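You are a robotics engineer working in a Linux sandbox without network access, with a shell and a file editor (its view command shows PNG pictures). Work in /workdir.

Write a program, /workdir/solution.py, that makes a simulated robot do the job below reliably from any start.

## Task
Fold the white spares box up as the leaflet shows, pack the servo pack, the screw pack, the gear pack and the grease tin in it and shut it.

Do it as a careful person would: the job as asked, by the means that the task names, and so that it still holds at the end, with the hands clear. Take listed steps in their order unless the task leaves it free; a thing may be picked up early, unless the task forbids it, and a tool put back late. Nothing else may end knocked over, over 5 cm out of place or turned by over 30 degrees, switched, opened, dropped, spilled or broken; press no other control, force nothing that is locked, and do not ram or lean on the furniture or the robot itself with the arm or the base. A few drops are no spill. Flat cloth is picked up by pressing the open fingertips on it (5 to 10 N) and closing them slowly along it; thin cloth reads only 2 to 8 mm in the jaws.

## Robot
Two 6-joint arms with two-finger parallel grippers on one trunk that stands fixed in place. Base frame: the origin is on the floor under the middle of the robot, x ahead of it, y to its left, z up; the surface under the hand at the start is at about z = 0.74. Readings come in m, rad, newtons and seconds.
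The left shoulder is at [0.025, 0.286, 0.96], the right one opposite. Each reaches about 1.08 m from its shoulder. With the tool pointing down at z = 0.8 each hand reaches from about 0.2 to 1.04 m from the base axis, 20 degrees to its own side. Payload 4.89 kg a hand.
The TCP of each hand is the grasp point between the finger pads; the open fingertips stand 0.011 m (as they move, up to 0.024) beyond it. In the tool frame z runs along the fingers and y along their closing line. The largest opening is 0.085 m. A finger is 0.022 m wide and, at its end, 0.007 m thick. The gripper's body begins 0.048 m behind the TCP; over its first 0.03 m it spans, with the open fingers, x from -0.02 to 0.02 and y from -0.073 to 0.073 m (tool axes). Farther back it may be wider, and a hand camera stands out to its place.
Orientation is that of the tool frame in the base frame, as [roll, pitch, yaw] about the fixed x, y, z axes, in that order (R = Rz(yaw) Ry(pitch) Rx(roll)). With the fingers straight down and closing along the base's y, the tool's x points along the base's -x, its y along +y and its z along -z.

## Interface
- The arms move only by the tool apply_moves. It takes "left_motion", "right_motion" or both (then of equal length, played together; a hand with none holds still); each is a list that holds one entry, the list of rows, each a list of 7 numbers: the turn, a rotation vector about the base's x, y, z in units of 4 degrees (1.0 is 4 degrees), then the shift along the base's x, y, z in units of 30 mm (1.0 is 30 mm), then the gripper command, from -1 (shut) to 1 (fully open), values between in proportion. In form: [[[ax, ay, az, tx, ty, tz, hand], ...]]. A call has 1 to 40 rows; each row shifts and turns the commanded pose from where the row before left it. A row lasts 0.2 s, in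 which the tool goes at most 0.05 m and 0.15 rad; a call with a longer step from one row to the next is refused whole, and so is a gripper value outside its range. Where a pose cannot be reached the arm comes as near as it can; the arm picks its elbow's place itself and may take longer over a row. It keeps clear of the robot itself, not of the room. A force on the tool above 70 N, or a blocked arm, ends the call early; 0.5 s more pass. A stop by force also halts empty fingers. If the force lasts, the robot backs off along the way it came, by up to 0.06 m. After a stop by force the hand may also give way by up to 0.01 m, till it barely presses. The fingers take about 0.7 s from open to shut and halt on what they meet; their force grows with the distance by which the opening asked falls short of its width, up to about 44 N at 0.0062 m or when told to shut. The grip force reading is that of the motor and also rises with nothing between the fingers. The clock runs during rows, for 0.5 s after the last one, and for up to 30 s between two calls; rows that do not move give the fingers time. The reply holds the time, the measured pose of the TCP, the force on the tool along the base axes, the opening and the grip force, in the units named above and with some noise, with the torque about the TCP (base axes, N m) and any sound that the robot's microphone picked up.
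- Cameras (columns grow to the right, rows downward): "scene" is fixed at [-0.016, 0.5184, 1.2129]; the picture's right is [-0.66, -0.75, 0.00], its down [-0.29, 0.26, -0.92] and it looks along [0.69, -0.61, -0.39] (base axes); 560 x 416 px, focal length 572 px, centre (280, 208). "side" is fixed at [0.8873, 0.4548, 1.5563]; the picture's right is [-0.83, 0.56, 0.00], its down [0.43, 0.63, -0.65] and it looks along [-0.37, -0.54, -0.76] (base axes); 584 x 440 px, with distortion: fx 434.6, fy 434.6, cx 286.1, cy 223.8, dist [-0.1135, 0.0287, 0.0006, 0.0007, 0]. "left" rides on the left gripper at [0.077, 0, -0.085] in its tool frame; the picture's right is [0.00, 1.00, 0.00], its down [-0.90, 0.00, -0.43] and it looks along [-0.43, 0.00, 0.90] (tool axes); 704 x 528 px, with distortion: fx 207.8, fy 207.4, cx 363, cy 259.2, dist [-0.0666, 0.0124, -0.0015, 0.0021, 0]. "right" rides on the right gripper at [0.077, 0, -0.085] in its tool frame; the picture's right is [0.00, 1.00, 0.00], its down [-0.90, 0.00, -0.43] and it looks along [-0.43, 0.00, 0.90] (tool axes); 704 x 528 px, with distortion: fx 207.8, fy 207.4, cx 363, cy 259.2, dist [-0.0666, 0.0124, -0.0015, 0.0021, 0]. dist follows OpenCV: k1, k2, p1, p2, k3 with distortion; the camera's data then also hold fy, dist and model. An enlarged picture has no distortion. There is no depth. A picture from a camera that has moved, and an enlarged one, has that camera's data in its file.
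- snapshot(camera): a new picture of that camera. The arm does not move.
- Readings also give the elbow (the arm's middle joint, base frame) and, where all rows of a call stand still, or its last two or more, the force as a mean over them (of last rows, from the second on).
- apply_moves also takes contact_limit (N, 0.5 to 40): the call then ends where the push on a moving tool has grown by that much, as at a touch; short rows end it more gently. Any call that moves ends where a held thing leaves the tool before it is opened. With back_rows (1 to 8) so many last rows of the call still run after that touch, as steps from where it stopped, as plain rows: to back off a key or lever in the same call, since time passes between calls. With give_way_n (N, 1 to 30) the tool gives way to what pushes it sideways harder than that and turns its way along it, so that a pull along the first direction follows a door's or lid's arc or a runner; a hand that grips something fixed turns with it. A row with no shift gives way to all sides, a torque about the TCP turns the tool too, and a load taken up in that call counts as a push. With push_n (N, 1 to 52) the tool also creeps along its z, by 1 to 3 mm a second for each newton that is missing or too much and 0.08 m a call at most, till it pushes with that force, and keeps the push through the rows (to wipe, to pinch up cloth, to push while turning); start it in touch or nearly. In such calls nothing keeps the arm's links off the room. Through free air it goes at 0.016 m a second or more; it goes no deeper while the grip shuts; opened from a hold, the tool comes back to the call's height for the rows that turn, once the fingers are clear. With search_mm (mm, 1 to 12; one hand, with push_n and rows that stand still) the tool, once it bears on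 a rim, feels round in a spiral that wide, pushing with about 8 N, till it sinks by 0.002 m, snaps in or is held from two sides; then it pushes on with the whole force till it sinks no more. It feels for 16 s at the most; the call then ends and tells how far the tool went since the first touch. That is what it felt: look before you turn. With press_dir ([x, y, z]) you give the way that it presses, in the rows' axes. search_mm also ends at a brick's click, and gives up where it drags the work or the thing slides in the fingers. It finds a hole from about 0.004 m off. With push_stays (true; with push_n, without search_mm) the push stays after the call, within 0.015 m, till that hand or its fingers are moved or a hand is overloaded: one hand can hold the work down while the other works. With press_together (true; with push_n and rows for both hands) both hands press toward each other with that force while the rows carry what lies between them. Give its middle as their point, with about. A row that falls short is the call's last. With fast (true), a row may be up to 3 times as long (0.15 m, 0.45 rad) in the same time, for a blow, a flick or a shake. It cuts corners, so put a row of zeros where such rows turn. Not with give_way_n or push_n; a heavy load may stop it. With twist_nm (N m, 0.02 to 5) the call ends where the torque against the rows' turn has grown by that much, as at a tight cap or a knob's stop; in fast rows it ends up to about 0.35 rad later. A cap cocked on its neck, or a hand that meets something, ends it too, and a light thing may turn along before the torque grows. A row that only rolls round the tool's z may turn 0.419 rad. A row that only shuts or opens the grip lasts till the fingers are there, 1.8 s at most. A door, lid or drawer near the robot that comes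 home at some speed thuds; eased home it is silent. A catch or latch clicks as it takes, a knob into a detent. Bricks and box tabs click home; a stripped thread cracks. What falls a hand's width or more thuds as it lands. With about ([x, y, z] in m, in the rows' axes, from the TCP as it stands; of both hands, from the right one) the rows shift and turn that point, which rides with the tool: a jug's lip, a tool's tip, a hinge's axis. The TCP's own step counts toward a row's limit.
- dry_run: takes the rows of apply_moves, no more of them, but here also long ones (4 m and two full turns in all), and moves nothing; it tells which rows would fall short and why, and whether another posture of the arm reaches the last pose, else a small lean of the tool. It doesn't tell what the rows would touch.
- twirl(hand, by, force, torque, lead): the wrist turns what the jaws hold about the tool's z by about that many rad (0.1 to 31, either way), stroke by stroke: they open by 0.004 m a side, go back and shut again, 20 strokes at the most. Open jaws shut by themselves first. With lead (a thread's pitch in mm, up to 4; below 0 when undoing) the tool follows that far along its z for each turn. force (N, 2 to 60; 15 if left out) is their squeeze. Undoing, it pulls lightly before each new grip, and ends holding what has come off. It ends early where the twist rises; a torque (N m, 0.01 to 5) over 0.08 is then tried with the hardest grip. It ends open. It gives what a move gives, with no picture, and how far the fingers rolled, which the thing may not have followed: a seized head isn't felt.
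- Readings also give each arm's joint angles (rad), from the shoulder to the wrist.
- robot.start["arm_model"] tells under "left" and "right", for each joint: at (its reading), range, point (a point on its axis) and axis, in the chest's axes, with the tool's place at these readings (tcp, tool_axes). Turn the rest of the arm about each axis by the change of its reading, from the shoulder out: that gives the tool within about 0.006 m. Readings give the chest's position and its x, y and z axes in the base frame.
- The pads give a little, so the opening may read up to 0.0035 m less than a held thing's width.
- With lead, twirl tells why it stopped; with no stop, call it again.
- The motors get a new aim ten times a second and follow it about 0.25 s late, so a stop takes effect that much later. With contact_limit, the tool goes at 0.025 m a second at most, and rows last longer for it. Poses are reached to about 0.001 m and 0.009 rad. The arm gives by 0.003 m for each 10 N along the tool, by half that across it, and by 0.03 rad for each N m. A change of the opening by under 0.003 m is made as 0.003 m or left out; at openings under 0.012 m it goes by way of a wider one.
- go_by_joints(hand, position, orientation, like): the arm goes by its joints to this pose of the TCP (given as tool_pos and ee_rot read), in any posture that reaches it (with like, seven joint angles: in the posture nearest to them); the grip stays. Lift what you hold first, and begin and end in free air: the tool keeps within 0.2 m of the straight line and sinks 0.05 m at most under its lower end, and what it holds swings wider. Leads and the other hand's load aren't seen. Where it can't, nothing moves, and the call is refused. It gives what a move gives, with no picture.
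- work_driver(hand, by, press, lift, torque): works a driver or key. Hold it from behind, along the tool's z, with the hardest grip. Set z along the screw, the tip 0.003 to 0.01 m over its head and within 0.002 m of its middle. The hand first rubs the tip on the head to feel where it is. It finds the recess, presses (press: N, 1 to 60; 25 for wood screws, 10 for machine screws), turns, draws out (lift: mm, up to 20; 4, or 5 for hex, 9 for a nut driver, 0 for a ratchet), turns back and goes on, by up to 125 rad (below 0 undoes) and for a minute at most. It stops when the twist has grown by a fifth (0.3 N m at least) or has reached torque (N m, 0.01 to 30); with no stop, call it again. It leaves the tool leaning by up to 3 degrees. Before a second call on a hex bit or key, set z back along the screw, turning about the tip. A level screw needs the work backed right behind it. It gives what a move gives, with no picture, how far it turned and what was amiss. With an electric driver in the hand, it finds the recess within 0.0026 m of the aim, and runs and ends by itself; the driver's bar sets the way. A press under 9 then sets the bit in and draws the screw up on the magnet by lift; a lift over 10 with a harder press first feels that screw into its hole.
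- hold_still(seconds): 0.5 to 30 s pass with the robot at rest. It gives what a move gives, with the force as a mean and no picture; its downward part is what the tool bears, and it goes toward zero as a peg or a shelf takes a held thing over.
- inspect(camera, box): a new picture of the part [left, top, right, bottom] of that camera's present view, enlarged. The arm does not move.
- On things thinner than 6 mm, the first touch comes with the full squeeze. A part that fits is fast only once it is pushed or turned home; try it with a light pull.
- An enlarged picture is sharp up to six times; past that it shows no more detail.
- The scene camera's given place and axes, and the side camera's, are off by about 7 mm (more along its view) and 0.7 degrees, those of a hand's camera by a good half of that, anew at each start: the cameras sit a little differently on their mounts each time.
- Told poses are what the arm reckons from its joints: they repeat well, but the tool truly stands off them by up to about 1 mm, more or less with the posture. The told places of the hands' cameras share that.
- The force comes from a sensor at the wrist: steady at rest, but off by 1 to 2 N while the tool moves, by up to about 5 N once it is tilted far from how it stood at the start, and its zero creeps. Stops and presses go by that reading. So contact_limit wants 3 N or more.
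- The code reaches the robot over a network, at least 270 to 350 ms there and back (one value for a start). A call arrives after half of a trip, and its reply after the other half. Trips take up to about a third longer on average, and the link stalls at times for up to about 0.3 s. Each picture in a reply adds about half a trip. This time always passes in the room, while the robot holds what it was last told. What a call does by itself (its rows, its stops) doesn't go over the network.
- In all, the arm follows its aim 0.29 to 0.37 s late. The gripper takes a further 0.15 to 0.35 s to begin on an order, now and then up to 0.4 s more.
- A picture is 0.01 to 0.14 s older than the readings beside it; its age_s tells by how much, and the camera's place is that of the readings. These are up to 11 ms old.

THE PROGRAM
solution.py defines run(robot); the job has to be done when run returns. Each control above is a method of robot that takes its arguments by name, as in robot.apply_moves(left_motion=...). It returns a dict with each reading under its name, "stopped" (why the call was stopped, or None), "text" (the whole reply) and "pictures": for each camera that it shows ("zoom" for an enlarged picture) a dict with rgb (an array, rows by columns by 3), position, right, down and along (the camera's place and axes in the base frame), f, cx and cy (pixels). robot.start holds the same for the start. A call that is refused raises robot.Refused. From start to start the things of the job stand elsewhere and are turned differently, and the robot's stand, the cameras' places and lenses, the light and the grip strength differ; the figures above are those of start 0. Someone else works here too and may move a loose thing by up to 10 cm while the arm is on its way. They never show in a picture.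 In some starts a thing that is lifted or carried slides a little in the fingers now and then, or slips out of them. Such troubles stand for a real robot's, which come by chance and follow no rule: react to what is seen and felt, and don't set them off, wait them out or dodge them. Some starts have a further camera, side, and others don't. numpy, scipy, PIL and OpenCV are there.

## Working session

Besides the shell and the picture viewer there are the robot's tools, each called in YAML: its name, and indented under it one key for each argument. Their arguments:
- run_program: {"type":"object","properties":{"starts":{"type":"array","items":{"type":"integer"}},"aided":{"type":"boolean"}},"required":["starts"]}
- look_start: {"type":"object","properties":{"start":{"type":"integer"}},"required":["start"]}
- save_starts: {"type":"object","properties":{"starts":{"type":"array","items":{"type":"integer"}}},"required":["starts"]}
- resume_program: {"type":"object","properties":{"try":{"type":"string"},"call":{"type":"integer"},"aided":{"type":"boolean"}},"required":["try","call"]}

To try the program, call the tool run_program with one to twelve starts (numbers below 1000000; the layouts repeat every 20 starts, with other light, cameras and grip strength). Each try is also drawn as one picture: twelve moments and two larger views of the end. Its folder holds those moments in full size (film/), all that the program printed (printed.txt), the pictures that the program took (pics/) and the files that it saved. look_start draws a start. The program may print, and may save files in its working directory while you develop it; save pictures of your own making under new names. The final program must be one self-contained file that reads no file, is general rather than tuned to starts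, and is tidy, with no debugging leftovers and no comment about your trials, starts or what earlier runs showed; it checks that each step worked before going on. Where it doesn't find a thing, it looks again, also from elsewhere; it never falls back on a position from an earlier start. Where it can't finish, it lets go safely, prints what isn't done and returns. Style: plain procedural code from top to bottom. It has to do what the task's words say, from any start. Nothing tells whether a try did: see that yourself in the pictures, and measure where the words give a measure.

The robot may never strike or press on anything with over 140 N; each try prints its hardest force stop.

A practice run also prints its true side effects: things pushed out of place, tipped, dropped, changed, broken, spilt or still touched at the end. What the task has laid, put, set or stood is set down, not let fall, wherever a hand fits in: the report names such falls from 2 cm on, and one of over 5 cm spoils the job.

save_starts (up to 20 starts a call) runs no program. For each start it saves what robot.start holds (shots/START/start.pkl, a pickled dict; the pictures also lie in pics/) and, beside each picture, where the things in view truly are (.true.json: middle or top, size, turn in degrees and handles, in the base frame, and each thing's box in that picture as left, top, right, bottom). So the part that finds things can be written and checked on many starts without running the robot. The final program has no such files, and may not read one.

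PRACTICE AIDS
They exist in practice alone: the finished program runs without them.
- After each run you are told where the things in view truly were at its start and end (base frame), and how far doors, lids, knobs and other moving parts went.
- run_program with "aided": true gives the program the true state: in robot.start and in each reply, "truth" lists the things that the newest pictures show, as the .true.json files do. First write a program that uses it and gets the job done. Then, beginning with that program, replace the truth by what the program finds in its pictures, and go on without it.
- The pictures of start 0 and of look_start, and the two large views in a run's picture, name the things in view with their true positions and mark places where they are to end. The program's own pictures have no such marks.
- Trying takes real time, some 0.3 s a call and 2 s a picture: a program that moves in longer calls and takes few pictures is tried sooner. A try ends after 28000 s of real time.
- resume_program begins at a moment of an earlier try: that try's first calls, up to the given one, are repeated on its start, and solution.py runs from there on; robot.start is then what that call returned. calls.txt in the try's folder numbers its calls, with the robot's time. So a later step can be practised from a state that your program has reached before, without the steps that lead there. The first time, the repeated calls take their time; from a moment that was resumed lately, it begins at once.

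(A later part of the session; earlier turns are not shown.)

run_program:
  starts: [5,6,7,8,9,12,15,31]
  aided: true

```text
start 5: the program ran to its end; ended at 378 s after 137 calls; force stops 0; side effects: none; picture: runs/042_start5/film.png
truly, at the start (base frame, m): white spares box middle [0.66, 0.072, 0.741], turned -72.0 degrees; servo pack middle [0.683, 0.345, 0.75], turned 20.0 degrees; white spares box inside top [0.662, 0.072, 0.743], turned -72.0 degrees; screw pack middle [0.572, -0.14, 0.748], turned -67.0 degrees; gear pack middle [0.51, 0.227, 0.748], turned 13.0 degrees; grease tin middle [0.744, -0.197, 0.748], turned -71.0 degrees; white spares box right front ear middle [0.611, -0.058, 0.741], turned to -0.0 degrees (shut 90.0, open 0.0); white spares box right side middle [0.694, -0.03, 0.741], turned to -0.0 degrees (shut 90.0, open 0.0); white spares box left side middle [0.626, 0.173, 0.741], turned to -0.0 degrees (shut 90.0, open 0.0); white spares box left back ear middle [0.709, 0.2, 0.741], turned to 0.0 degrees (shut 90.0, open 0.0); white spares box right back ear middle [0.776, -0.003, 0.741], turned to 0.0 degrees (shut 90.0, open 0.0); white spares box left front ear middle [0.543, 0.146, 0.741], turned to -0.0 degrees (shut 90.0, open 0.0); white spares box front wall middle [0.577, 0.044, 0.741], turned to -0.0 degrees (shut 90.0, open 0.0); white spares box wall top middle [0.55, 0.035, 0.741], turned to -0.0 degrees (shut 90.0, open 0.0); white spares box inner wall middle [0.523, 0.026, 0.741], turned to -0.0 degrees (shut 90.0, open 0.0); white spares box left lid wing middle [0.793, 0.217, 0.741], turned to 0.0 degrees (shut 90.0, open 0.0)
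truly, at the end (base frame, m): white spares box middle [0.544, 0.044, 0.742], turned -88.0 degrees; servo pack middle [0.683, 0.345, 0.75], turned 20.0 degrees; white spares box inside top [0.545, 0.044, 0.743], turned -88.0 degrees; screw pack middle [0.599, -0.149, 0.748], turned -90.0 degrees; gear pack middle [0.508, 0.25, 0.748], turned 0.0 degrees; grease tin middle [0.744, -0.197, 0.748], turned -71.0 degrees; white spares box left back ear middle [0.625, 0.138, 0.767], turned to -20.0 degrees (shut 90.0, open 0.0); white spares box right back ear middle [0.607, -0.01, 0.77], turned to 83.2 degrees (shut 90.0, open 0.0); white spares box right side middle [0.546, -0.04, 0.767], turned to 84.4 degrees (shut 90.0, open 0.0); white spares box left side middle [0.541, 0.125, 0.767], turned to 90.0 degrees (shut 90.0, open 0.0); white spares box left lid wing middle [0.712, 0.145, 0.742], turned to 0.0 degrees (shut 90.0, open 0.0); white spares box right lid wing middle [0.719, -0.046, 0.742], turned to 0.1 degrees (shut 90.0, open 0.0); white spares box back wall middle [0.631, 0.047, 0.742], turned to -0.0 degrees (shut 90.0, open 0.0); white spares box right front ear middle [0.484, -0.013, 0.77], turned to 83.3 degrees (shut 90.0, open 0.0); white spares box lid middle [0.713, 0.05, 0.742], turned to -0.0 degrees (shut 90.0, open 0.0); white spares box left front ear middle [0.455, 0.132, 0.767], turned to -19.8 degrees (shut 90.0, open 0.0)
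truly, parts that move: white spares box right front ear turns from 90 (shut) to 0 (open) degrees: -0 at the start, -47.4 to 152.7 on the way, 83.3 at the end; white spares box right side turns from 90 (shut) to 0 (open) degrees: -0 at the start, -0 to 153.3 on the way, 84.4 at the end; white spares box left side turns from 90 (shut) to 0 (open) degrees: -0 at the start, -0 to 151.3 on the way, 90 at the end; white spares box left back ear turns from 90 (shut) to 0 (open) degrees: 0 at the start, -40.3 to 0 on the way, -20 at the end; white spares box right back ear turns from 90 (shut) to 0 (open) degrees: 0 at the start, -47.8 to 153.1 on the way, 83.2 at the end; white spares box left front ear turns from 90 (shut) to 0 (open) degrees: -0 at the start, -39.9 to -0 on the way, -19.8 at the end; white spares box front wall turns from 90 (shut) to 0 (open) degrees: -0 at the start, -0.1 to 0.1 on the way, 0 at the end; white spares box wall top turns from 90 (shut) to 0 (open) degrees: -0 at the start, -0 to -0 on the way, -0 at the end
Trouble: the box has been moved.
Trouble: the box has been moved.
Trouble: the box has been moved.
Not done: fold the box, pack the servo pack, pack the screw pack, pack the gear pack, pack the grease tin, shut the lid (a step was upset again and again).

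start 6: the program ran to its end; ended at 791 s after 296 calls; force stops 0; side effects: none; picture: runs/042_start6/film.png
truly, at the start (base frame, m): white spares box middle [0.518, 0.015, 0.741], turned -84.0 degrees; servo pack middle [0.478, 0.298, 0.75], turned -94.0 degrees; white spares box inside top [0.52, 0.016, 0.743], turned -84.0 degrees; screw pack middle [0.461, -0.191, 0.748], turned -69.0 degrees; gear pack middle [0.756, 0.278, 0.748], turned 91.0 degrees; grease tin middle [0.619, -0.185, 0.748], turned -33.0 degrees; white spares box right lid wing middle [0.7, -0.061, 0.741], turned to 0.0 degrees (shut 90.0, open 0.0); white spares box right back ear middle [0.616, -0.081, 0.741], turned to 0.0 degrees (shut 90.0, open 0.0); white spares box right side middle [0.53, -0.091, 0.741], turned to -0.0 degrees (shut 90.0, open 0.0); box leaflet middle [0.914, -0.01, 0.883], turned -91.0 degrees; white spares box lid middle [0.686, 0.034, 0.741], turned to -0.0 degrees (shut 90.0, open 0.0); white spares box back wall middle [0.605, 0.025, 0.741], turned to -0.0 degrees (shut 90.0, open 0.0); white spares box lid flap middle [0.763, 0.043, 0.741], turned to 0.0 degrees (shut 90.0, open 0.0); white spares box left side middle [0.506, 0.122, 0.741], turned to -0.0 degrees (shut 90.0, open 0.0); white spares box left back ear middle [0.593, 0.131, 0.741], turned to 0.0 degrees (shut 90.0, open 0.0); white spares box right front ear middle [0.443, -0.101, 0.741], turned to -0.0 degrees (shut 90.0, open 0.0)
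truly, at the end (base frame, m): white spares box middle [0.516, 0.055, 0.741], turned -90.0 degrees; servo pack middle [0.495, 0.087, 0.753], turned -89.0 degrees; white spares box inside top [0.518, 0.055, 0.743], turned -90.0 degrees; screw pack middle [0.541, 0.085, 0.751], turned -89.0 degrees; gear pack middle [0.496, 0.022, 0.751], turned 89.0 degrees; grease tin middle [0.537, 0.022, 0.751], turned -33.0 degrees; white spares box right back ear middle [0.574, 0.002, 0.767], turned to 89.6 degrees (shut 90.0, open 0.0); white spares box left back ear middle [0.575, 0.108, 0.767], turned to 89.6 degrees (shut 90.0, open 0.0); white spares box right lid wing middle [0.521, -0.023, 0.771], turned to 88.8 degrees (shut 90.0, open 0.0); white spares box left lid wing middle [0.521, 0.132, 0.771], turned to 88.6 degrees (shut 90.0, open 0.0); white spares box right side middle [0.516, -0.027, 0.767], turned to 89.7 degrees (shut 90.0, open 0.0); white spares box left side middle [0.516, 0.136, 0.767], turned to 89.7 degrees (shut 90.0, open 0.0); white spares box back wall middle [0.579, 0.055, 0.767], turned to 87.6 degrees (shut 90.0, open 0.0); white spares box lid middle [0.523, 0.055, 0.79], turned to 94.7 degrees (shut 90.0, open 0.0); white spares box right front ear middle [0.458, 0.002, 0.767], turned to 89.6 degrees (shut 90.0, open 0.0); white spares box left front ear middle [0.458, 0.107, 0.767], turned to 89.6 degrees (shut 90.0, open 0.0)
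truly, parts that move: white spares box right lid wing turns from 90 (shut) to 0 (open) degrees: 0 at the start, 0 to 119.1 on the way, 88.8 at the end; white spares box right back ear turns from 90 (shut) to 0 (open) degrees: 0 at the start, -48.2 to 152.9 on the way, 89.6 at the end; white spares box right side turns from 90 (shut) to 0 (open) degrees: -0 at the start, -0 to 153.4 on the way, 89.7 at the end; white spares box lid turns from 90 (shut) to 0 (open) degrees: -0 at the start, -0.1 to 94.7 on the way, 94.7 at the end; white spares box back wall turns from 90 (shut) to 0 (open) degrees: -0 at the start, -1.6 to 90.5 on the way, 87.6 at the end; white spares box lid flap turns from 90 (shut) to 0 (open) degrees: 0 at the start, 0 to 106.9 on the way, 85 at the end; white spares box left side turns from 90 (shut) to 0 (open) degrees: -0 at the start, -0 to 152.3 on the way, 89.7 at the end; white spares box left back ear turns from 90 (shut) to 0 (open) degrees: 0 at the start, -44.4 to 152.8 on the way, 89.6 at the end
The box is folded, packed and shut.

start 7: the program ran to its end; ended at 969 s after 379 calls; force stops 0; side effects: none; picture: runs/042_start7/film.png
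truly, at the start (base frame, m): white spares box middle [0.566, -0.079, 0.741], turned -111.0 degrees; servo pack middle [0.617, 0.159, 0.75], turned 99.0 degrees; white spares box inside top [0.567, -0.08, 0.743], turned -111.0 degrees; screw pack middle [0.497, -0.27, 0.748], turned 113.0 degrees; gear pack middle [0.517, 0.126, 0.748], turned -24.0 degrees; grease tin middle [0.595, -0.279, 0.748], turned 96.0 degrees; white spares box right back ear middle [0.607, -0.211, 0.741], turned to 0.0 degrees (shut 90.0, open 0.0); white spares box right side middle [0.526, -0.179, 0.741], turned to -0.0 degrees (shut 90.0, open 0.0); white spares box right lid wing middle [0.691, -0.231, 0.741], turned to 0.0 degrees (shut 90.0, open 0.0); white spares box back wall middle [0.647, -0.111, 0.741], turned to -0.0 degrees (shut 90.0, open 0.0); white spares box right front ear middle [0.445, -0.147, 0.741], turned to -0.0 degrees (shut 90.0, open 0.0); white spares box lid middle [0.723, -0.141, 0.741], turned to -0.0 degrees (shut 90.0, open 0.0); white spares box left front ear middle [0.523, 0.052, 0.741], turned to -0.0 degrees (shut 90.0, open 0.0); white spares box left side middle [0.605, 0.02, 0.741], turned to -0.0 degrees (shut 90.0, open 0.0); ring bearing middle [0.5, -0.485, 0.745], turned -90.0 degrees; turntable middle [0.62, -0.515, 0.766], turned -90.0 degrees
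truly, at the end (base frame, m): white spares box middle [0.524, 0.048, 0.741], turned -89.0 degrees; servo pack middle [0.502, 0.076, 0.753], turned -90.0 degrees; white spares box inside top [0.526, 0.048, 0.743], turned -89.0 degrees; screw pack middle [0.547, 0.078, 0.751], turned 91.0 degrees; gear pack middle [0.503, 0.013, 0.751], turned -90.0 degrees; grease tin middle [0.545, 0.016, 0.751], turned 97.0 degrees; white spares box left back ear middle [0.582, 0.102, 0.767], turned to 89.6 degrees (shut 90.0, open 0.0); white spares box right back ear middle [0.583, -0.005, 0.767], turned to 89.4 degrees (shut 90.0, open 0.0); white spares box left lid wing middle [0.528, 0.125, 0.773], turned to 89.0 degrees (shut 90.0, open 0.0); white spares box right lid wing middle [0.53, -0.03, 0.773], turned to 88.1 degrees (shut 90.0, open 0.0); white spares box left side middle [0.524, 0.13, 0.767], turned to 89.4 degrees (shut 90.0, open 0.0); white spares box right side middle [0.525, -0.034, 0.767], turned to 89.4 degrees (shut 90.0, open 0.0); white spares box lid middle [0.532, 0.048, 0.792], turned to 93.2 degrees (shut 90.0, open 0.0); white spares box back wall middle [0.587, 0.049, 0.767], turned to 87.5 degrees (shut 90.0, open 0.0); white spares box left front ear middle [0.466, 0.1, 0.767], turned to 89.6 degrees (shut 90.0, open 0.0); white spares box right front ear middle [0.467, -0.005, 0.767], turned to 89.6 degrees (shut 90.0, open 0.0)
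truly, parts that move: white spares box right back ear turns from 90 (shut) to 0 (open) degrees: 0 at the start, -44.3 to 154.3 on the way, 89.4 at the end; white spares box right side turns from 90 (shut) to 0 (open) degrees: -0 at the start, -0 to 152.3 on the way, 89.4 at the end; white spares box right lid wing turns from 90 (shut) to 0 (open) degrees: 0 at the start, 0 to 116.8 on the way, 88.1 at the end; white spares box back wall turns from 90 (shut) to 0 (open) degrees: -0 at the start, -1.5 to 90.5 on the way, 87.5 at the end; white spares box right front ear turns from 90 (shut) to 0 (open) degrees: -0 at the start, -43.9 to 152.7 on the way, 89.6 at the end; white spares box lid turns from 90 (shut) to 0 (open) degrees: -0 at the start, -0.1 to 93.2 on the way, 93.2 at the end; white spares box left front ear turns from 90 (shut) to 0 (open) degrees: -0 at the start, -41.3 to 150.9 on the way, 89.6 at the end; white spares box left side turns from 90 (shut) to 0 (open) degrees: -0 at the start, -0 to 151.6 on the way, 89.4 at the end
The box is folded, packed and shut.

start 8: the program ran to its end; ended at 453 s after 160 calls; force stops 0; side effects: none; picture: runs/042_start8/film.png
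truly, at the start (base frame, m): white spares box middle [0.578, 0.034, 0.741], turned -57.0 degrees; servo pack middle [0.531, 0.259, 0.75], turned -169.0 degrees; white spares box inside top [0.579, 0.035, 0.743], turned -57.0 degrees; screw pack middle [0.502, -0.236, 0.748], turned -50.0 degrees; gear pack middle [0.701, 0.315, 0.748], turned 55.0 degrees; grease tin middle [0.418, -0.159, 0.748], turned -2.0 degrees; white spares box right front ear middle [0.562, -0.104, 0.741], turned to -0.0 degrees (shut 90.0, open 0.0); white spares box right side middle [0.636, -0.056, 0.741], turned to -0.0 degrees (shut 90.0, open 0.0); white spares box wall top middle [0.48, -0.029, 0.741], turned to -0.0 degrees (shut 90.0, open 0.0); white spares box front wall middle [0.504, -0.014, 0.741], turned to -0.0 degrees (shut 90.0, open 0.0); white spares box inner wall middle [0.456, -0.045, 0.741], turned to -0.0 degrees (shut 90.0, open 0.0); white spares box right back ear middle [0.708, -0.009, 0.741], turned to 0.0 degrees (shut 90.0, open 0.0); ring bearing middle [0.5, -0.385, 0.745], turned -90.0 degrees; turntable middle [0.62, -0.415, 0.766], turned -90.0 degrees; white spares box back wall middle [0.651, 0.081, 0.741], turned to -0.0 degrees (shut 90.0, open 0.0); white spares box left front ear middle [0.446, 0.076, 0.741], turned to -0.0 degrees (shut 90.0, open 0.0)
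truly, at the end (base frame, m): white spares box middle [0.527, 0.048, 0.742], turned -89.0 degrees; servo pack middle [0.531, 0.259, 0.75], turned -169.0 degrees; white spares box inside top [0.528, 0.048, 0.743], turned -89.0 degrees; screw pack middle [0.502, -0.236, 0.748], turned -50.0 degrees; gear pack middle [0.701, 0.315, 0.748], turned 55.0 degrees; grease tin middle [0.408, -0.171, 0.748], turned -2.0 degrees; white spares box left back ear middle [0.588, 0.102, 0.766], turned to 81.8 degrees (shut 90.0, open 0.0); white spares box right back ear middle [0.59, -0.003, 0.766], turned to 82.3 degrees (shut 90.0, open 0.0); white spares box right side middle [0.528, -0.033, 0.767], turned to 91.5 degrees (shut 90.0, open 0.0); white spares box left side middle [0.525, 0.129, 0.767], turned to 92.0 degrees (shut 90.0, open 0.0); white spares box left lid wing middle [0.697, 0.147, 0.742], turned to 0.0 degrees (shut 90.0, open 0.0); white spares box right lid wing middle [0.701, -0.044, 0.742], turned to 0.0 degrees (shut 90.0, open 0.0); white spares box back wall middle [0.614, 0.05, 0.742], turned to 0.1 degrees (shut 90.0, open 0.0); white spares box lid middle [0.696, 0.051, 0.742], turned to -0.0 degrees (shut 90.0, open 0.0); white spares box right front ear middle [0.466, -0.005, 0.766], turned to 82.5 degrees (shut 90.0, open 0.0); white spares box left front ear middle [0.464, 0.098, 0.766], turned to 83.6 degrees (shut 90.0, open 0.0)
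truly, parts that move: white spares box right front ear turns from 90 (shut) to 0 (open) degrees: -0 at the start, -43.4 to 152.2 on the way, 82.5 at the end; white spares box right side turns from 90 (shut) to 0 (open) degrees: -0 at the start, -0 to 152.2 on the way, 91.5 at the end; white spares box wall top turns from 90 (shut) to 0 (open) degrees: -0 at the start, -0 to 0.3 on the way, 0.3 at the end; white spares box front wall turns from 90 (shut) to 0 (open) degrees: -0 at the start, -0.6 to -0 on the way, -0.3 at the end; white spares box inner wall turns from 90 (shut) to 0 (open) degrees: -0 at the start, -0 to 0.2 on the way, 0.2 at the end; white spares box right back ear turns from 90 (shut) to 0 (open) degrees: 0 at the start, -43.8 to 151.9 on the way, 82.3 at the end; white spares box back wall turns from 90 (shut) to 0 (open) degrees: -0 at the start, -0 to 1.2 on the way, 0.1 at the end; white spares box left front ear turns from 90 (shut) to 0 (open) degrees: -0 at the start, -47 to 154.2 on the way, 83.6 at the end
Not done: fold the box, pack the servo pack, pack the screw pack, pack the gear pack, pack the grease tin, shut the lid (the front wall could not be raised).

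start 9: the program ran to its end; ended at 468 s after 169 calls; force stops 0; side effects: none; picture: runs/042_start9/film.png
truly, at the start (base frame, m): white spares box middle [0.561, -0.042, 0.741], turned -76.0 degrees; servo pack middle [0.404, 0.194, 0.75], turned 105.0 degrees; white spares box inside top [0.562, -0.042, 0.743], turned -76.0 degrees; screw pack middle [0.419, -0.263, 0.748], turned -115.0 degrees; gear pack middle [0.562, 0.16, 0.748], turned -43.0 degrees; grease tin middle [0.413, -0.344, 0.748], turned 119.0 degrees; turntable middle [0.62, -0.515, 0.766], turned -90.0 degrees; large servo middle [0.675, -0.605, 0.76], turned -90.0 degrees; ring bearing middle [0.5, -0.485, 0.745], turned -90.0 degrees; base motor middle [0.49, -0.57, 0.755], turned -90.0 degrees; white spares box left back ear middle [0.619, 0.082, 0.741], turned to 0.0 degrees (shut 90.0, open 0.0); white spares box left lid wing middle [0.705, 0.092, 0.741], turned to 0.0 degrees (shut 90.0, open 0.0); white spares box left side middle [0.535, 0.062, 0.741], turned to -0.0 degrees (shut 90.0, open 0.0); white spares box right side middle [0.587, -0.146, 0.741], turned to -0.0 degrees (shut 90.0, open 0.0); white spares box left front ear middle [0.45, 0.04, 0.741], turned to -0.0 degrees (shut 90.0, open 0.0); hobby arm leaflet middle [0.864, -0.73, 0.873], turned -90.0 degrees
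truly, at the end (base frame, m): white spares box middle [0.527, 0.048, 0.742], turned -89.0 degrees; servo pack middle [0.402, 0.22, 0.75], turned 90.0 degrees; white spares box inside top [0.529, 0.048, 0.743], turned -89.0 degrees; screw pack middle [0.419, -0.263, 0.748], turned -115.0 degrees; gear pack middle [0.591, 0.22, 0.748], turned 0.0 degrees; grease tin middle [0.413, -0.344, 0.748], turned 119.0 degrees; white spares box left back ear middle [0.588, 0.102, 0.767], turned to 82.6 degrees (shut 90.0, open 0.0); white spares box right back ear middle [0.59, -0.003, 0.767], turned to 82.2 degrees (shut 90.0, open 0.0); white spares box left side middle [0.525, 0.129, 0.767], turned to 90.8 degrees (shut 90.0, open 0.0); white spares box right side middle [0.529, -0.033, 0.767], turned to 90.6 degrees (shut 90.0, open 0.0); white spares box left lid wing middle [0.697, 0.148, 0.742], turned to 0.1 degrees (shut 90.0, open 0.0); white spares box right lid wing middle [0.701, -0.044, 0.742], turned to 0.0 degrees (shut 90.0, open 0.0); white spares box back wall middle [0.614, 0.05, 0.742], turned to 0.0 degrees (shut 90.0, open 0.0); white spares box lid middle [0.696, 0.052, 0.742], turned to -0.0 degrees (shut 90.0, open 0.0); white spares box right front ear middle [0.466, -0.006, 0.767], turned to 82.3 degrees (shut 90.0, open 0.0); white spares box left front ear middle [0.464, 0.099, 0.767], turned to 82.1 degrees (shut 90.0, open 0.0)
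truly, parts that move: white spares box left back ear turns from 90 (shut) to 0 (open) degrees: 0 at the start, -38.3 to 152.4 on the way, 82.6 at the end; white spares box left lid wing turns from 90 (shut) to 0 (open) degrees: 0 at the start, 0 to 0.1 on the way, 0.1 at the end; white spares box left side turns from 90 (shut) to 0 (open) degrees: -0 at the start, -0 to 150.8 on the way, 90.8 at the end; white spares box right side turns from 90 (shut) to 0 (open) degrees: -0 at the start, -0 to 150.7 on the way, 90.6 at the end; white spares box left front ear turns from 90 (shut) to 0 (open) degrees: -0 at the start, -37.8 to 151.6 on the way, 82.1 at the end; white spares box right front ear turns from 90 (shut) to 0 (open) degrees: -0 at the start, -37.6 to 152.1 on the way, 82.3 at the end; white spares box right back ear turns from 90 (shut) to 0 (open) degrees: 0 at the start, -38 to 151.8 on the way, 82.2 at the end; white spares box front wall turns from 90 (shut) to 0 (open) degrees: -0 at the start, -0.6 to 0.1 on the way, -0.1 at the end
Not done: fold the box, pack the servo pack, pack the screw pack, pack the gear pack, pack the grease tin, shut the lid (the front wall could not be raised).

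start 12: the program ran to its end; ended at 868 s after 318 calls; force stops 0; side effects: none; picture: runs/042_start12/film.png
truly, at the start (base frame, m): white spares box middle [0.565, -0.032, 0.741], turned -62.0 degrees; servo pack middle [0.353, 0.095, 0.75], turned 30.0 degrees; white spares box inside top [0.567, -0.031, 0.743], turned -62.0 degrees; screw pack middle [0.938, -0.072, 0.748], turned 132.0 degrees; gear pack middle [0.604, 0.177, 0.748], turned -83.0 degrees; grease tin middle [0.677, -0.278, 0.748], turned 51.0 degrees; white spares box right front ear middle [0.537, -0.167, 0.741], turned to -0.0 degrees (shut 90.0, open 0.0); white spares box right side middle [0.615, -0.127, 0.741], turned to -0.0 degrees (shut 90.0, open 0.0); white spares box front wall middle [0.488, -0.072, 0.741], turned to -0.0 degrees (shut 90.0, open 0.0); white spares box wall top middle [0.462, -0.086, 0.741], turned to -0.0 degrees (shut 90.0, open 0.0); white spares box inner wall middle [0.437, -0.099, 0.741], turned to -0.0 degrees (shut 90.0, open 0.0); white spares box right back ear middle [0.692, -0.086, 0.741], turned to 0.0 degrees (shut 90.0, open 0.0); box leaflet middle [0.858, 0.23, 0.883], turned -46.0 degrees; white spares box left lid wing middle [0.673, 0.133, 0.741], turned to 0.0 degrees (shut 90.0, open 0.0); white spares box left back ear middle [0.593, 0.103, 0.741], turned to 0.0 degrees (shut 90.0, open 0.0); white spares box back wall middle [0.643, 0.009, 0.741], turned to -0.0 degrees (shut 90.0, open 0.0)
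truly, at the end (base frame, m): white spares box middle [0.528, 0.044, 0.741], turned -90.0 degrees; servo pack middle [0.507, 0.077, 0.753], turned 91.0 degrees; white spares box inside top [0.529, 0.044, 0.743], turned -90.0 degrees; screw pack middle [0.552, 0.074, 0.751], turned 90.0 degrees; gear pack middle [0.507, 0.011, 0.751], turned -91.0 degrees; grease tin middle [0.549, 0.012, 0.751], turned 52.0 degrees; white spares box right back ear middle [0.586, -0.01, 0.767], turned to 89.5 degrees (shut 90.0, open 0.0); white spares box left back ear middle [0.586, 0.097, 0.767], turned to 89.6 degrees (shut 90.0, open 0.0); white spares box right lid wing middle [0.532, -0.034, 0.772], turned to 88.5 degrees (shut 90.0, open 0.0); white spares box left lid wing middle [0.533, 0.121, 0.772], turned to 88.5 degrees (shut 90.0, open 0.0); white spares box right side middle [0.527, -0.038, 0.767], turned to 89.6 degrees (shut 90.0, open 0.0); white spares box left side middle [0.528, 0.126, 0.767], turned to 89.6 degrees (shut 90.0, open 0.0); white spares box lid middle [0.535, 0.044, 0.791], turned to 94.1 degrees (shut 90.0, open 0.0); white spares box back wall middle [0.59, 0.044, 0.767], turned to 87.6 degrees (shut 90.0, open 0.0); white spares box left front ear middle [0.469, 0.097, 0.767], turned to 89.6 degrees (shut 90.0, open 0.0); white spares box right front ear middle [0.469, -0.008, 0.767], turned to 89.6 degrees (shut 90.0, open 0.0)
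truly, parts that move: white spares box right front ear turns from 90 (shut) to 0 (open) degrees: -0 at the start, -38.3 to 151.8 on the way, 89.6 at the end; white spares box right side turns from 90 (shut) to 0 (open) degrees: -0 at the start, -0 to 150.9 on the way, 89.6 at the end; white spares box front wall turns from 90 (shut) to 0 (open) degrees: -0 at the start, -0.4 to 90.4 on the way, 89.5 at the end; white spares box wall top turns from 90 (shut) to 0 (open) degrees: -0 at the start, -0 to 85.2 on the way, 84.6 at the end; white spares box inner wall turns from 90 (shut) to 0 (open) degrees: -0 at the start, -0 to 109.8 on the way, 94.6 at the end; white spares box right back ear turns from 90 (shut) to 0 (open) degrees: 0 at the start, -38.8 to 151.6 on the way, 89.5 at the end; white spares box left lid wing turns from 90 (shut) to 0 (open) degrees: 0 at the start, 0 to 118.3 on the way, 88.5 at the end; white spares box left back ear turns from 90 (shut) to 0 (open) degrees: 0 at the start, -45.7 to 151.7 on the way, 89.6 at the end
The box is folded, packed and shut.

start 15: the program ran to its end; ended at 517 s after 187 calls; force stops 1, the hardest at 70 N; side effects: none; picture: runs/042_start15/film.png
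truly, at the start (base frame, m): white spares box middle [0.622, -0.037, 0.741], turned -58.0 degrees; servo pack middle [0.447, 0.124, 0.75], turned 81.0 degrees; white spares box inside top [0.623, -0.036, 0.743], turned -58.0 degrees; screw pack middle [0.82, -0.202, 0.748], turned -120.0 degrees; gear pack middle [0.64, 0.171, 0.748], turned 144.0 degrees; grease tin middle [0.899, -0.06, 0.748], turned -143.0 degrees; box leaflet middle [0.852, 0.23, 0.883], turned -45.0 degrees; white spares box right front ear middle [0.604, -0.174, 0.741], turned to -0.0 degrees (shut 90.0, open 0.0); white spares box left lid wing middle [0.718, 0.135, 0.741], turned to 0.0 degrees (shut 90.0, open 0.0); white spares box right side middle [0.678, -0.128, 0.741], turned to -0.0 degrees (shut 90.0, open 0.0); white spares box inner wall middle [0.499, -0.113, 0.741], turned to -0.0 degrees (shut 90.0, open 0.0); white spares box wall top middle [0.523, -0.098, 0.741], turned to -0.0 degrees (shut 90.0, open 0.0); white spares box front wall middle [0.548, -0.083, 0.741], turned to -0.0 degrees (shut 90.0, open 0.0); white spares box left back ear middle [0.639, 0.1, 0.741], turned to 0.0 degrees (shut 90.0, open 0.0); white spares box lid flap middle [0.831, 0.093, 0.741], turned to 0.0 degrees (shut 90.0, open 0.0); white spares box right back ear middle [0.752, -0.082, 0.741], turned to 0.0 degrees (shut 90.0, open 0.0)
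truly, at the end (base frame, m): white spares box middle [0.563, 0.042, 0.741], turned -87.0 degrees; servo pack middle [0.449, 0.21, 0.75], turned 89.0 degrees; white spares box inside top [0.564, 0.043, 0.743], turned -87.0 degrees; screw pack middle [0.82, -0.202, 0.748], turned -120.0 degrees; gear pack middle [0.64, 0.25, 0.748], turned 180.0 degrees; grease tin middle [0.899, -0.06, 0.748], turned -143.0 degrees; white spares box right back ear middle [0.627, -0.009, 0.769], turned to 82.4 degrees (shut 90.0, open 0.0); white spares box left back ear middle [0.623, 0.098, 0.766], turned to 81.4 degrees (shut 90.0, open 0.0); white spares box right side middle [0.567, -0.041, 0.767], turned to 86.1 degrees (shut 90.0, open 0.0); white spares box left side middle [0.559, 0.123, 0.767], turned to 91.0 degrees (shut 90.0, open 0.0); white spares box left lid wing middle [0.73, 0.146, 0.742], turned to 0.1 degrees (shut 90.0, open 0.0); box leaflet middle [0.852, 0.23, 0.883], turned -45.0 degrees; white spares box right lid wing middle [0.739, -0.045, 0.742], turned to 0.0 degrees (shut 90.0, open 0.0); white spares box back wall middle [0.65, 0.047, 0.742], turned to 0.0 degrees (shut 90.0, open 0.0); white spares box right front ear middle [0.503, -0.015, 0.769], turned to 82.0 degrees (shut 90.0, open 0.0); white spares box lid middle [0.732, 0.051, 0.742], turned to -0.0 degrees (shut 90.0, open 0.0)
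truly, parts that move: white spares box right front ear turns from 90 (shut) to 0 (open) degrees: -0 at the start, -35.6 to 151.4 on the way, 82 at the end; white spares box left lid wing turns from 90 (shut) to 0 (open) degrees: 0 at the start, 0 to 0.1 on the way, 0.1 at the end; white spares box right side turns from 90 (shut) to 0 (open) degrees: -0 at the start, -0 to 150.2 on the way, 86.1 at the end; white spares box inner wall turns from 90 (shut) to 0 (open) degrees: -0 at the start, -0 to 14.8 on the way, 1.3 at the end; white spares box wall top turns from 90 (shut) to 0 (open) degrees: -0 at the start, -0 to 72.9 on the way, 40.5 at the end; white spares box front wall turns from 90 (shut) to 0 (open) degrees: -0 at the start, -0.6 to 40.9 on the way, 2.9 at the end; white spares box left back ear turns from 90 (shut) to 0 (open) degrees: 0 at the start, -41.8 to 152.8 on the way, 81.4 at the end; white spares box lid flap turns from 90 (shut) to 0 (open) degrees: 0 at the start, 0 to 0 on the way, -0 at the end
Trouble: stopped in row 18 (left hand): the force on the tool passed its limit at 70 N (the readings are from after the stop); the commanded pose is now the measured one.
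Not done: fold the box, pack the servo pack, pack the screw pack, pack the gear pack, pack the grease tin, shut the lid (the front wall could not be raised).

start 31: the program ran to its end; ended at 912 s after 323 calls; force stops 0; side effects: none; picture: runs/042_start31/film.png
truly, at the start (base frame, m): white spares box middle [0.584, -0.014, 0.741], turned 121.0 degrees; servo pack middle [0.561, 0.268, 0.75], turned -46.0 degrees; white spares box inside top [0.583, -0.015, 0.743], turned 121.0 degrees; screw pack middle [0.747, -0.223, 0.748], turned -37.0 degrees; gear pack middle [0.786, 0.215, 0.748], turned -106.0 degrees; grease tin middle [0.641, -0.219, 0.748], turned -144.0 degrees; white spares box left lid wing middle [0.486, -0.185, 0.741], turned to 0.0 degrees (shut 90.0, open 0.0); white spares box left back ear middle [0.565, -0.15, 0.741], turned to 0.0 degrees (shut 90.0, open 0.0); ring bearing middle [0.55, -0.485, 0.745], turned -90.0 degrees; white spares box left side middle [0.639, -0.106, 0.741], turned to -0.0 degrees (shut 90.0, open 0.0); white spares box lid middle [0.439, -0.101, 0.741], turned to -0.0 degrees (shut 90.0, open 0.0); white spares box right front ear middle [0.603, 0.123, 0.741], turned to -0.0 degrees (shut 90.0, open 0.0); white spares box lid flap middle [0.373, -0.141, 0.741], turned to -0.0 degrees (shut 90.0, open 0.0); white spares box back wall middle [0.509, -0.059, 0.741], turned to -0.0 degrees (shut 90.0, open 0.0); turntable middle [0.67, -0.515, 0.766], turned -90.0 degrees; base motor middle [0.54, -0.57, 0.755], turned -90.0 degrees
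truly, at the end (base frame, m): white spares box middle [0.528, 0.052, 0.741], turned -90.0 degrees; servo pack middle [0.507, 0.082, 0.753], turned -89.0 degrees; white spares box inside top [0.53, 0.052, 0.743], turned -90.0 degrees; screw pack middle [0.553, 0.082, 0.751], turned -89.0 degrees; gear pack middle [0.506, 0.017, 0.751], turned -90.0 degrees; grease tin middle [0.549, 0.02, 0.751], turned -145.0 degrees; white spares box right back ear middle [0.586, -0.001, 0.767], turned to 89.5 degrees (shut 90.0, open 0.0); white spares box left back ear middle [0.587, 0.105, 0.767], turned to 89.5 degrees (shut 90.0, open 0.0); white spares box left lid wing middle [0.533, 0.13, 0.773], turned to 88.4 degrees (shut 90.0, open 0.0); white spares box right lid wing middle [0.532, -0.025, 0.773], turned to 88.5 degrees (shut 90.0, open 0.0); white spares box left side middle [0.528, 0.134, 0.767], turned to 89.4 degrees (shut 90.0, open 0.0); white spares box right side middle [0.528, -0.03, 0.767], turned to 89.4 degrees (shut 90.0, open 0.0); white spares box lid middle [0.535, 0.052, 0.792], turned to 93.3 degrees (shut 90.0, open 0.0); white spares box back wall middle [0.591, 0.052, 0.767], turned to 87.5 degrees (shut 90.0, open 0.0); white spares box left front ear middle [0.47, 0.105, 0.767], turned to 89.6 degrees (shut 90.0, open 0.0); white spares box right front ear middle [0.469, 0.0, 0.767], turned to 89.6 degrees (shut 90.0, open 0.0)
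truly, parts that move: white spares box left lid wing turns from 90 (shut) to 0 (open) degrees: 0 at the start, 0 to 118.5 on the way, 88.4 at the end; white spares box left back ear turns from 90 (shut) to 0 (open) degrees: 0 at the start, -42 to 152 on the way, 89.5 at the end; white spares box left side turns from 90 (shut) to 0 (open) degrees: -0 at the start, -0 to 151.7 on the way, 89.4 at the end; white spares box lid turns from 90 (shut) to 0 (open) degrees: -0 at the start, -0.1 to 93.3 on the way, 93.3 at the end; white spares box right front ear turns from 90 (shut) to 0 (open) degrees: -0 at the start, -39.9 to 153.8 on the way, 89.6 at the end; white spares box lid flap turns from 90 (shut) to 0 (open) degrees: -0 at the start, -0 to 103.8 on the way, 86.4 at the end; white spares box back wall turns from 90 (shut) to 0 (open) degrees: -0 at the start, -0.6 to 90.5 on the way, 87.5 at the end; white spares box right side turns from 90 (shut) to 0 (open) degrees: -0 at the start, -0 to 151.3 on the way, 89.4 at the end
The box is folded, packed and shut.
```

```bash
cd /workdir; cat > lg.sh <<'E'
#!/bin/bash
# lg.sh RUN START from-pattern to-pattern
sed -n "/$3/,/${4:-ZZZZ}/p" runs/0$1_start$2/log.txt | sed 's/ [lr][bf]e=[0-9()-]*//g; s/ tilt / t/' | cut -c1-${W:-170}
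E
chmod +x lg.sh; for k in 8 9 15; do echo "--- $k"; ./lg.sh 42 $k fold_front; done; echo --- 5; ./lg.sh 42 5 "fold_ears 1"; grep -h confirm runs/042_start{6,7,8,9,12,15,31}/log.txt | awk '{printf "%s ", $2}'; grep MOVED runs/042*/log.txt; for k in 6 7 12 31; do ./lg.sh 42 $k fold_front fold_wing | grep -E "edge|bear|clicks|squeezed [0-9]" | tr '\n' ' '; echo; done
```

```text
--- 8
== stage 7 fold_front call 115 t 332.5
bear [-1.9 -0.9 33.2]
  confirm 0.68 [ 0.5  0.7 -0.1]
  edge off 5.2 felt 26.6 end -0.0
#129 look [528.2  46.8 -89.1] 0.91  err [ 0.6 -0.6  0.1] ls=95(92) rs=95(92)
bear [ 0.3 -1.4 31.8]
  confirm 0.71 [ 0.7  0.3 -0. ]
  edge off 4.9 felt 25.0 end 0.2
#143 look [527.5  47.5 -89.1] 0.91  err [ 0.3 -0.2  0.3] ls=95(92) rs=95(92)
bear [-0.4 -0.7 33. ]
  confirm 0.72 [ 0.6  0.6 -0.1]
  edge off 4.3 felt 22.8 end 0.1
#157 look [527.3  48.6 -89.2] 0.91  err [ 0.4 -0.7  0.2] ls=95(92) rs=95(92)
Not done: fold the box, pack the servo pack, pack the screw pack, pack the gear pack, pack the grease tin, shut the lid (the front wall could not be raised).
#158 failed box [ 0.4 -0.7  0.2] t0 ls=92 rs=92
--- 9
== stage 7 fold_front call 124 t 348.9
bear [-1.8 -0.2 31.5]
  confirm 0.69 [ 0.4  1.  -0.1]
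  edge off 4.5 felt 24.3 end -0.3
#138 look [527.2  43.1 -88.7] 0.91  err [-0.2  1.2 -0.1] ls=94(91) rs=94(91)
bear [-0.6 -3.1 33.7]
  confirm 0.68 [ 0.5  1.2 -0. ]
  edge off 3.9 felt 22.5 end 0.2
#152 look [526.6  45.2 -88.7] 0.91  err [-0.4  1.4  0.1] ls=94(91) rs=94(91)
bear [-2.5  0.1 30.8]
  confirm 0.70 [ 0.4  1.3 -0. ]
  edge off 3.6 felt 21.8 end -0.3
#166 look [525.7  47.7 -88.7] 0.90  err [-0.6  1.4  0. ] ls=94(91) rs=94(91)
Not done: fold the box, pack the servo pack, pack the screw pack, pack the gear pack, pack the grease tin, shut the lid (the front wall could not be raised).
#167 failed box [-0.6  1.6  0. ] t0 ls=91 rs=91
--- 15
== stage 7 fold_front call 124 t 352.4
bear [-0.5 -1.4 30.6]
  confirm 0.71 [ 0.9  1.1 -0.1]
  edge off -0.8 felt 8.9 end 5.6
  pinched 5.2
#139 pinched box [-1.1  2.5  0.1] t1 fw=1 iw=9 ls=92 rs=90 wt=73
Trouble: stopped in row 18 (left hand): the force on the tool passed its limit at 70 N (the readings are from after the stop); the commanded pose is now the measured one.
#145 look [561.7  41.5 -87.2] 0.60  err [0.4 1.5 0. ] ls=94(91) rs=93(86)
bear [-0.8 -1.8 28.3]
  confirm 0.55 [ 0.7  0.3 -0.1]
  edge off -3.4 felt 2.3 end 2.3
#158 look [561.6  42.1 -87.3] 0.76  err [0.3 1.3 0.1] ls=94(91) rs=93(86)
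bear [-0.1 -2.2 28.6]
  confirm 0.71 [ 0.4  0.3 -0.1]
  edge off -4.3 felt 0.5 end 0.5
#171 look [561.6  42.7 -87.2] 0.77  err [0.6 1.3 0.1] ls=94(91) rs=93(86)
bear [-1.2  1.2 30.2]
  confirm 0.71 [ 0.1 -0.1 -0.1]
  edge off -4.3 felt 0.1 end 0.1
#184 look [561.5  42.9 -87.2] 0.77  err [0.4 1.2 0.2] ls=94(91) rs=93(86)
Not done: fold the box, pack the servo pack, pack the screw pack, pack the gear pack, pack the grease tin, shut the lid (the front wall could not be raised).
#185 failed box [0.4 1.3 0.1] t0 ls=91 rs=86
--- 5
== stage 4 fold_ears 1 call 89 t 240.8
bear [-1.1 -2.5 26.8]
  confirm 0.62 [ 0.   0.5 -0.1]
#104 look [545.7  42.4 -87.9] 0.83  err [-1.5 -0.4 -0.1] ls=93(90) rs=88(84)
== stage 5 fold_ears -1 call 104 t 294.4
bear [-1.3  2.5 22.5]
  confirm 0.35 [  0.4 -11.    2.8]
Trouble: the box has been moved.
#114 look [545.3  42.1 -87.9] 0.81  err [-1.5 -0.1  0.1] ls=93(90) rs=88(84)
bear [-1.4  2.  20.9]
  confirm 0.34 [  0.5 -10.6   2.8]
Trouble: the box has been moved.
#124 look [545.   42.4 -88. ] 0.80  err [-1.4 -0.2  0. ] ls=93(90) rs=88(84)
bear [-1.9  1.5 21.6]
  confirm 0.35 [ 0.4 -9.6  2.5]
Trouble: the box has been moved.
#134 look [544.2  42.3 -88.1] 0.82  err [-1.6 -0.6 -0. ] ls=93(90) rs=88(84)
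Not done: fold the box, pack the servo pack, pack the screw pack, pack the gear pack, pack the grease tin, shut the lid (a step was upset again and again).
#135 failed box [-1.5 -0.5 -0. ] t0 ls=90 rs=84
0.89 0.88 0.65 0.65 0.76 0.80 0.71 0.73 0.88 0.86 0.64 0.63 0.74 0.82 0.74 0.77 0.81 0.85 0.57 0.72 0.68 0.71 0.72 0.78 0.86 0.66 0.65 0.69 0.68 0.70 0.80 0.89 0.67 0.55 0.71 0.83 0.64 0.79 0.80 0.87 0.65 0.56 0.71 0.55 0.71 0.71 0.84 0.88 0.67 0.69 0.71 0.80 0.72 0.75 0.74 bear [-0.3 -1.3 33.5]   edge off -0.3 felt 13.3 end 3.6   squeezed 12.8 bear [ 1.2  0.9 28.4]   clicks 0 bear [ 1.6  1.  35.7]   clicks 2 
bear [-0.7 -0.4 33.1]   edge off -0.9 felt 11.5 end 6.1   squeezed 12.8 bear [ 0.4 -0.5 29.6]   clicks 0 bear [ 0.6  1.5 34.1]   clicks 2 
bear [-0.8 -0.4 30.8]   edge off -0.0 felt 13.3 end 4.3   squeezed 9.2 bear [ 0.6  1.4 27.9]   clicks 2 
bear [-1.8 -2.1 32. ]   edge off -0.6 felt 11.1 end 4.1   squeezed 9.2 bear [-0.4  0.3 28.1]   clicks 2 
```

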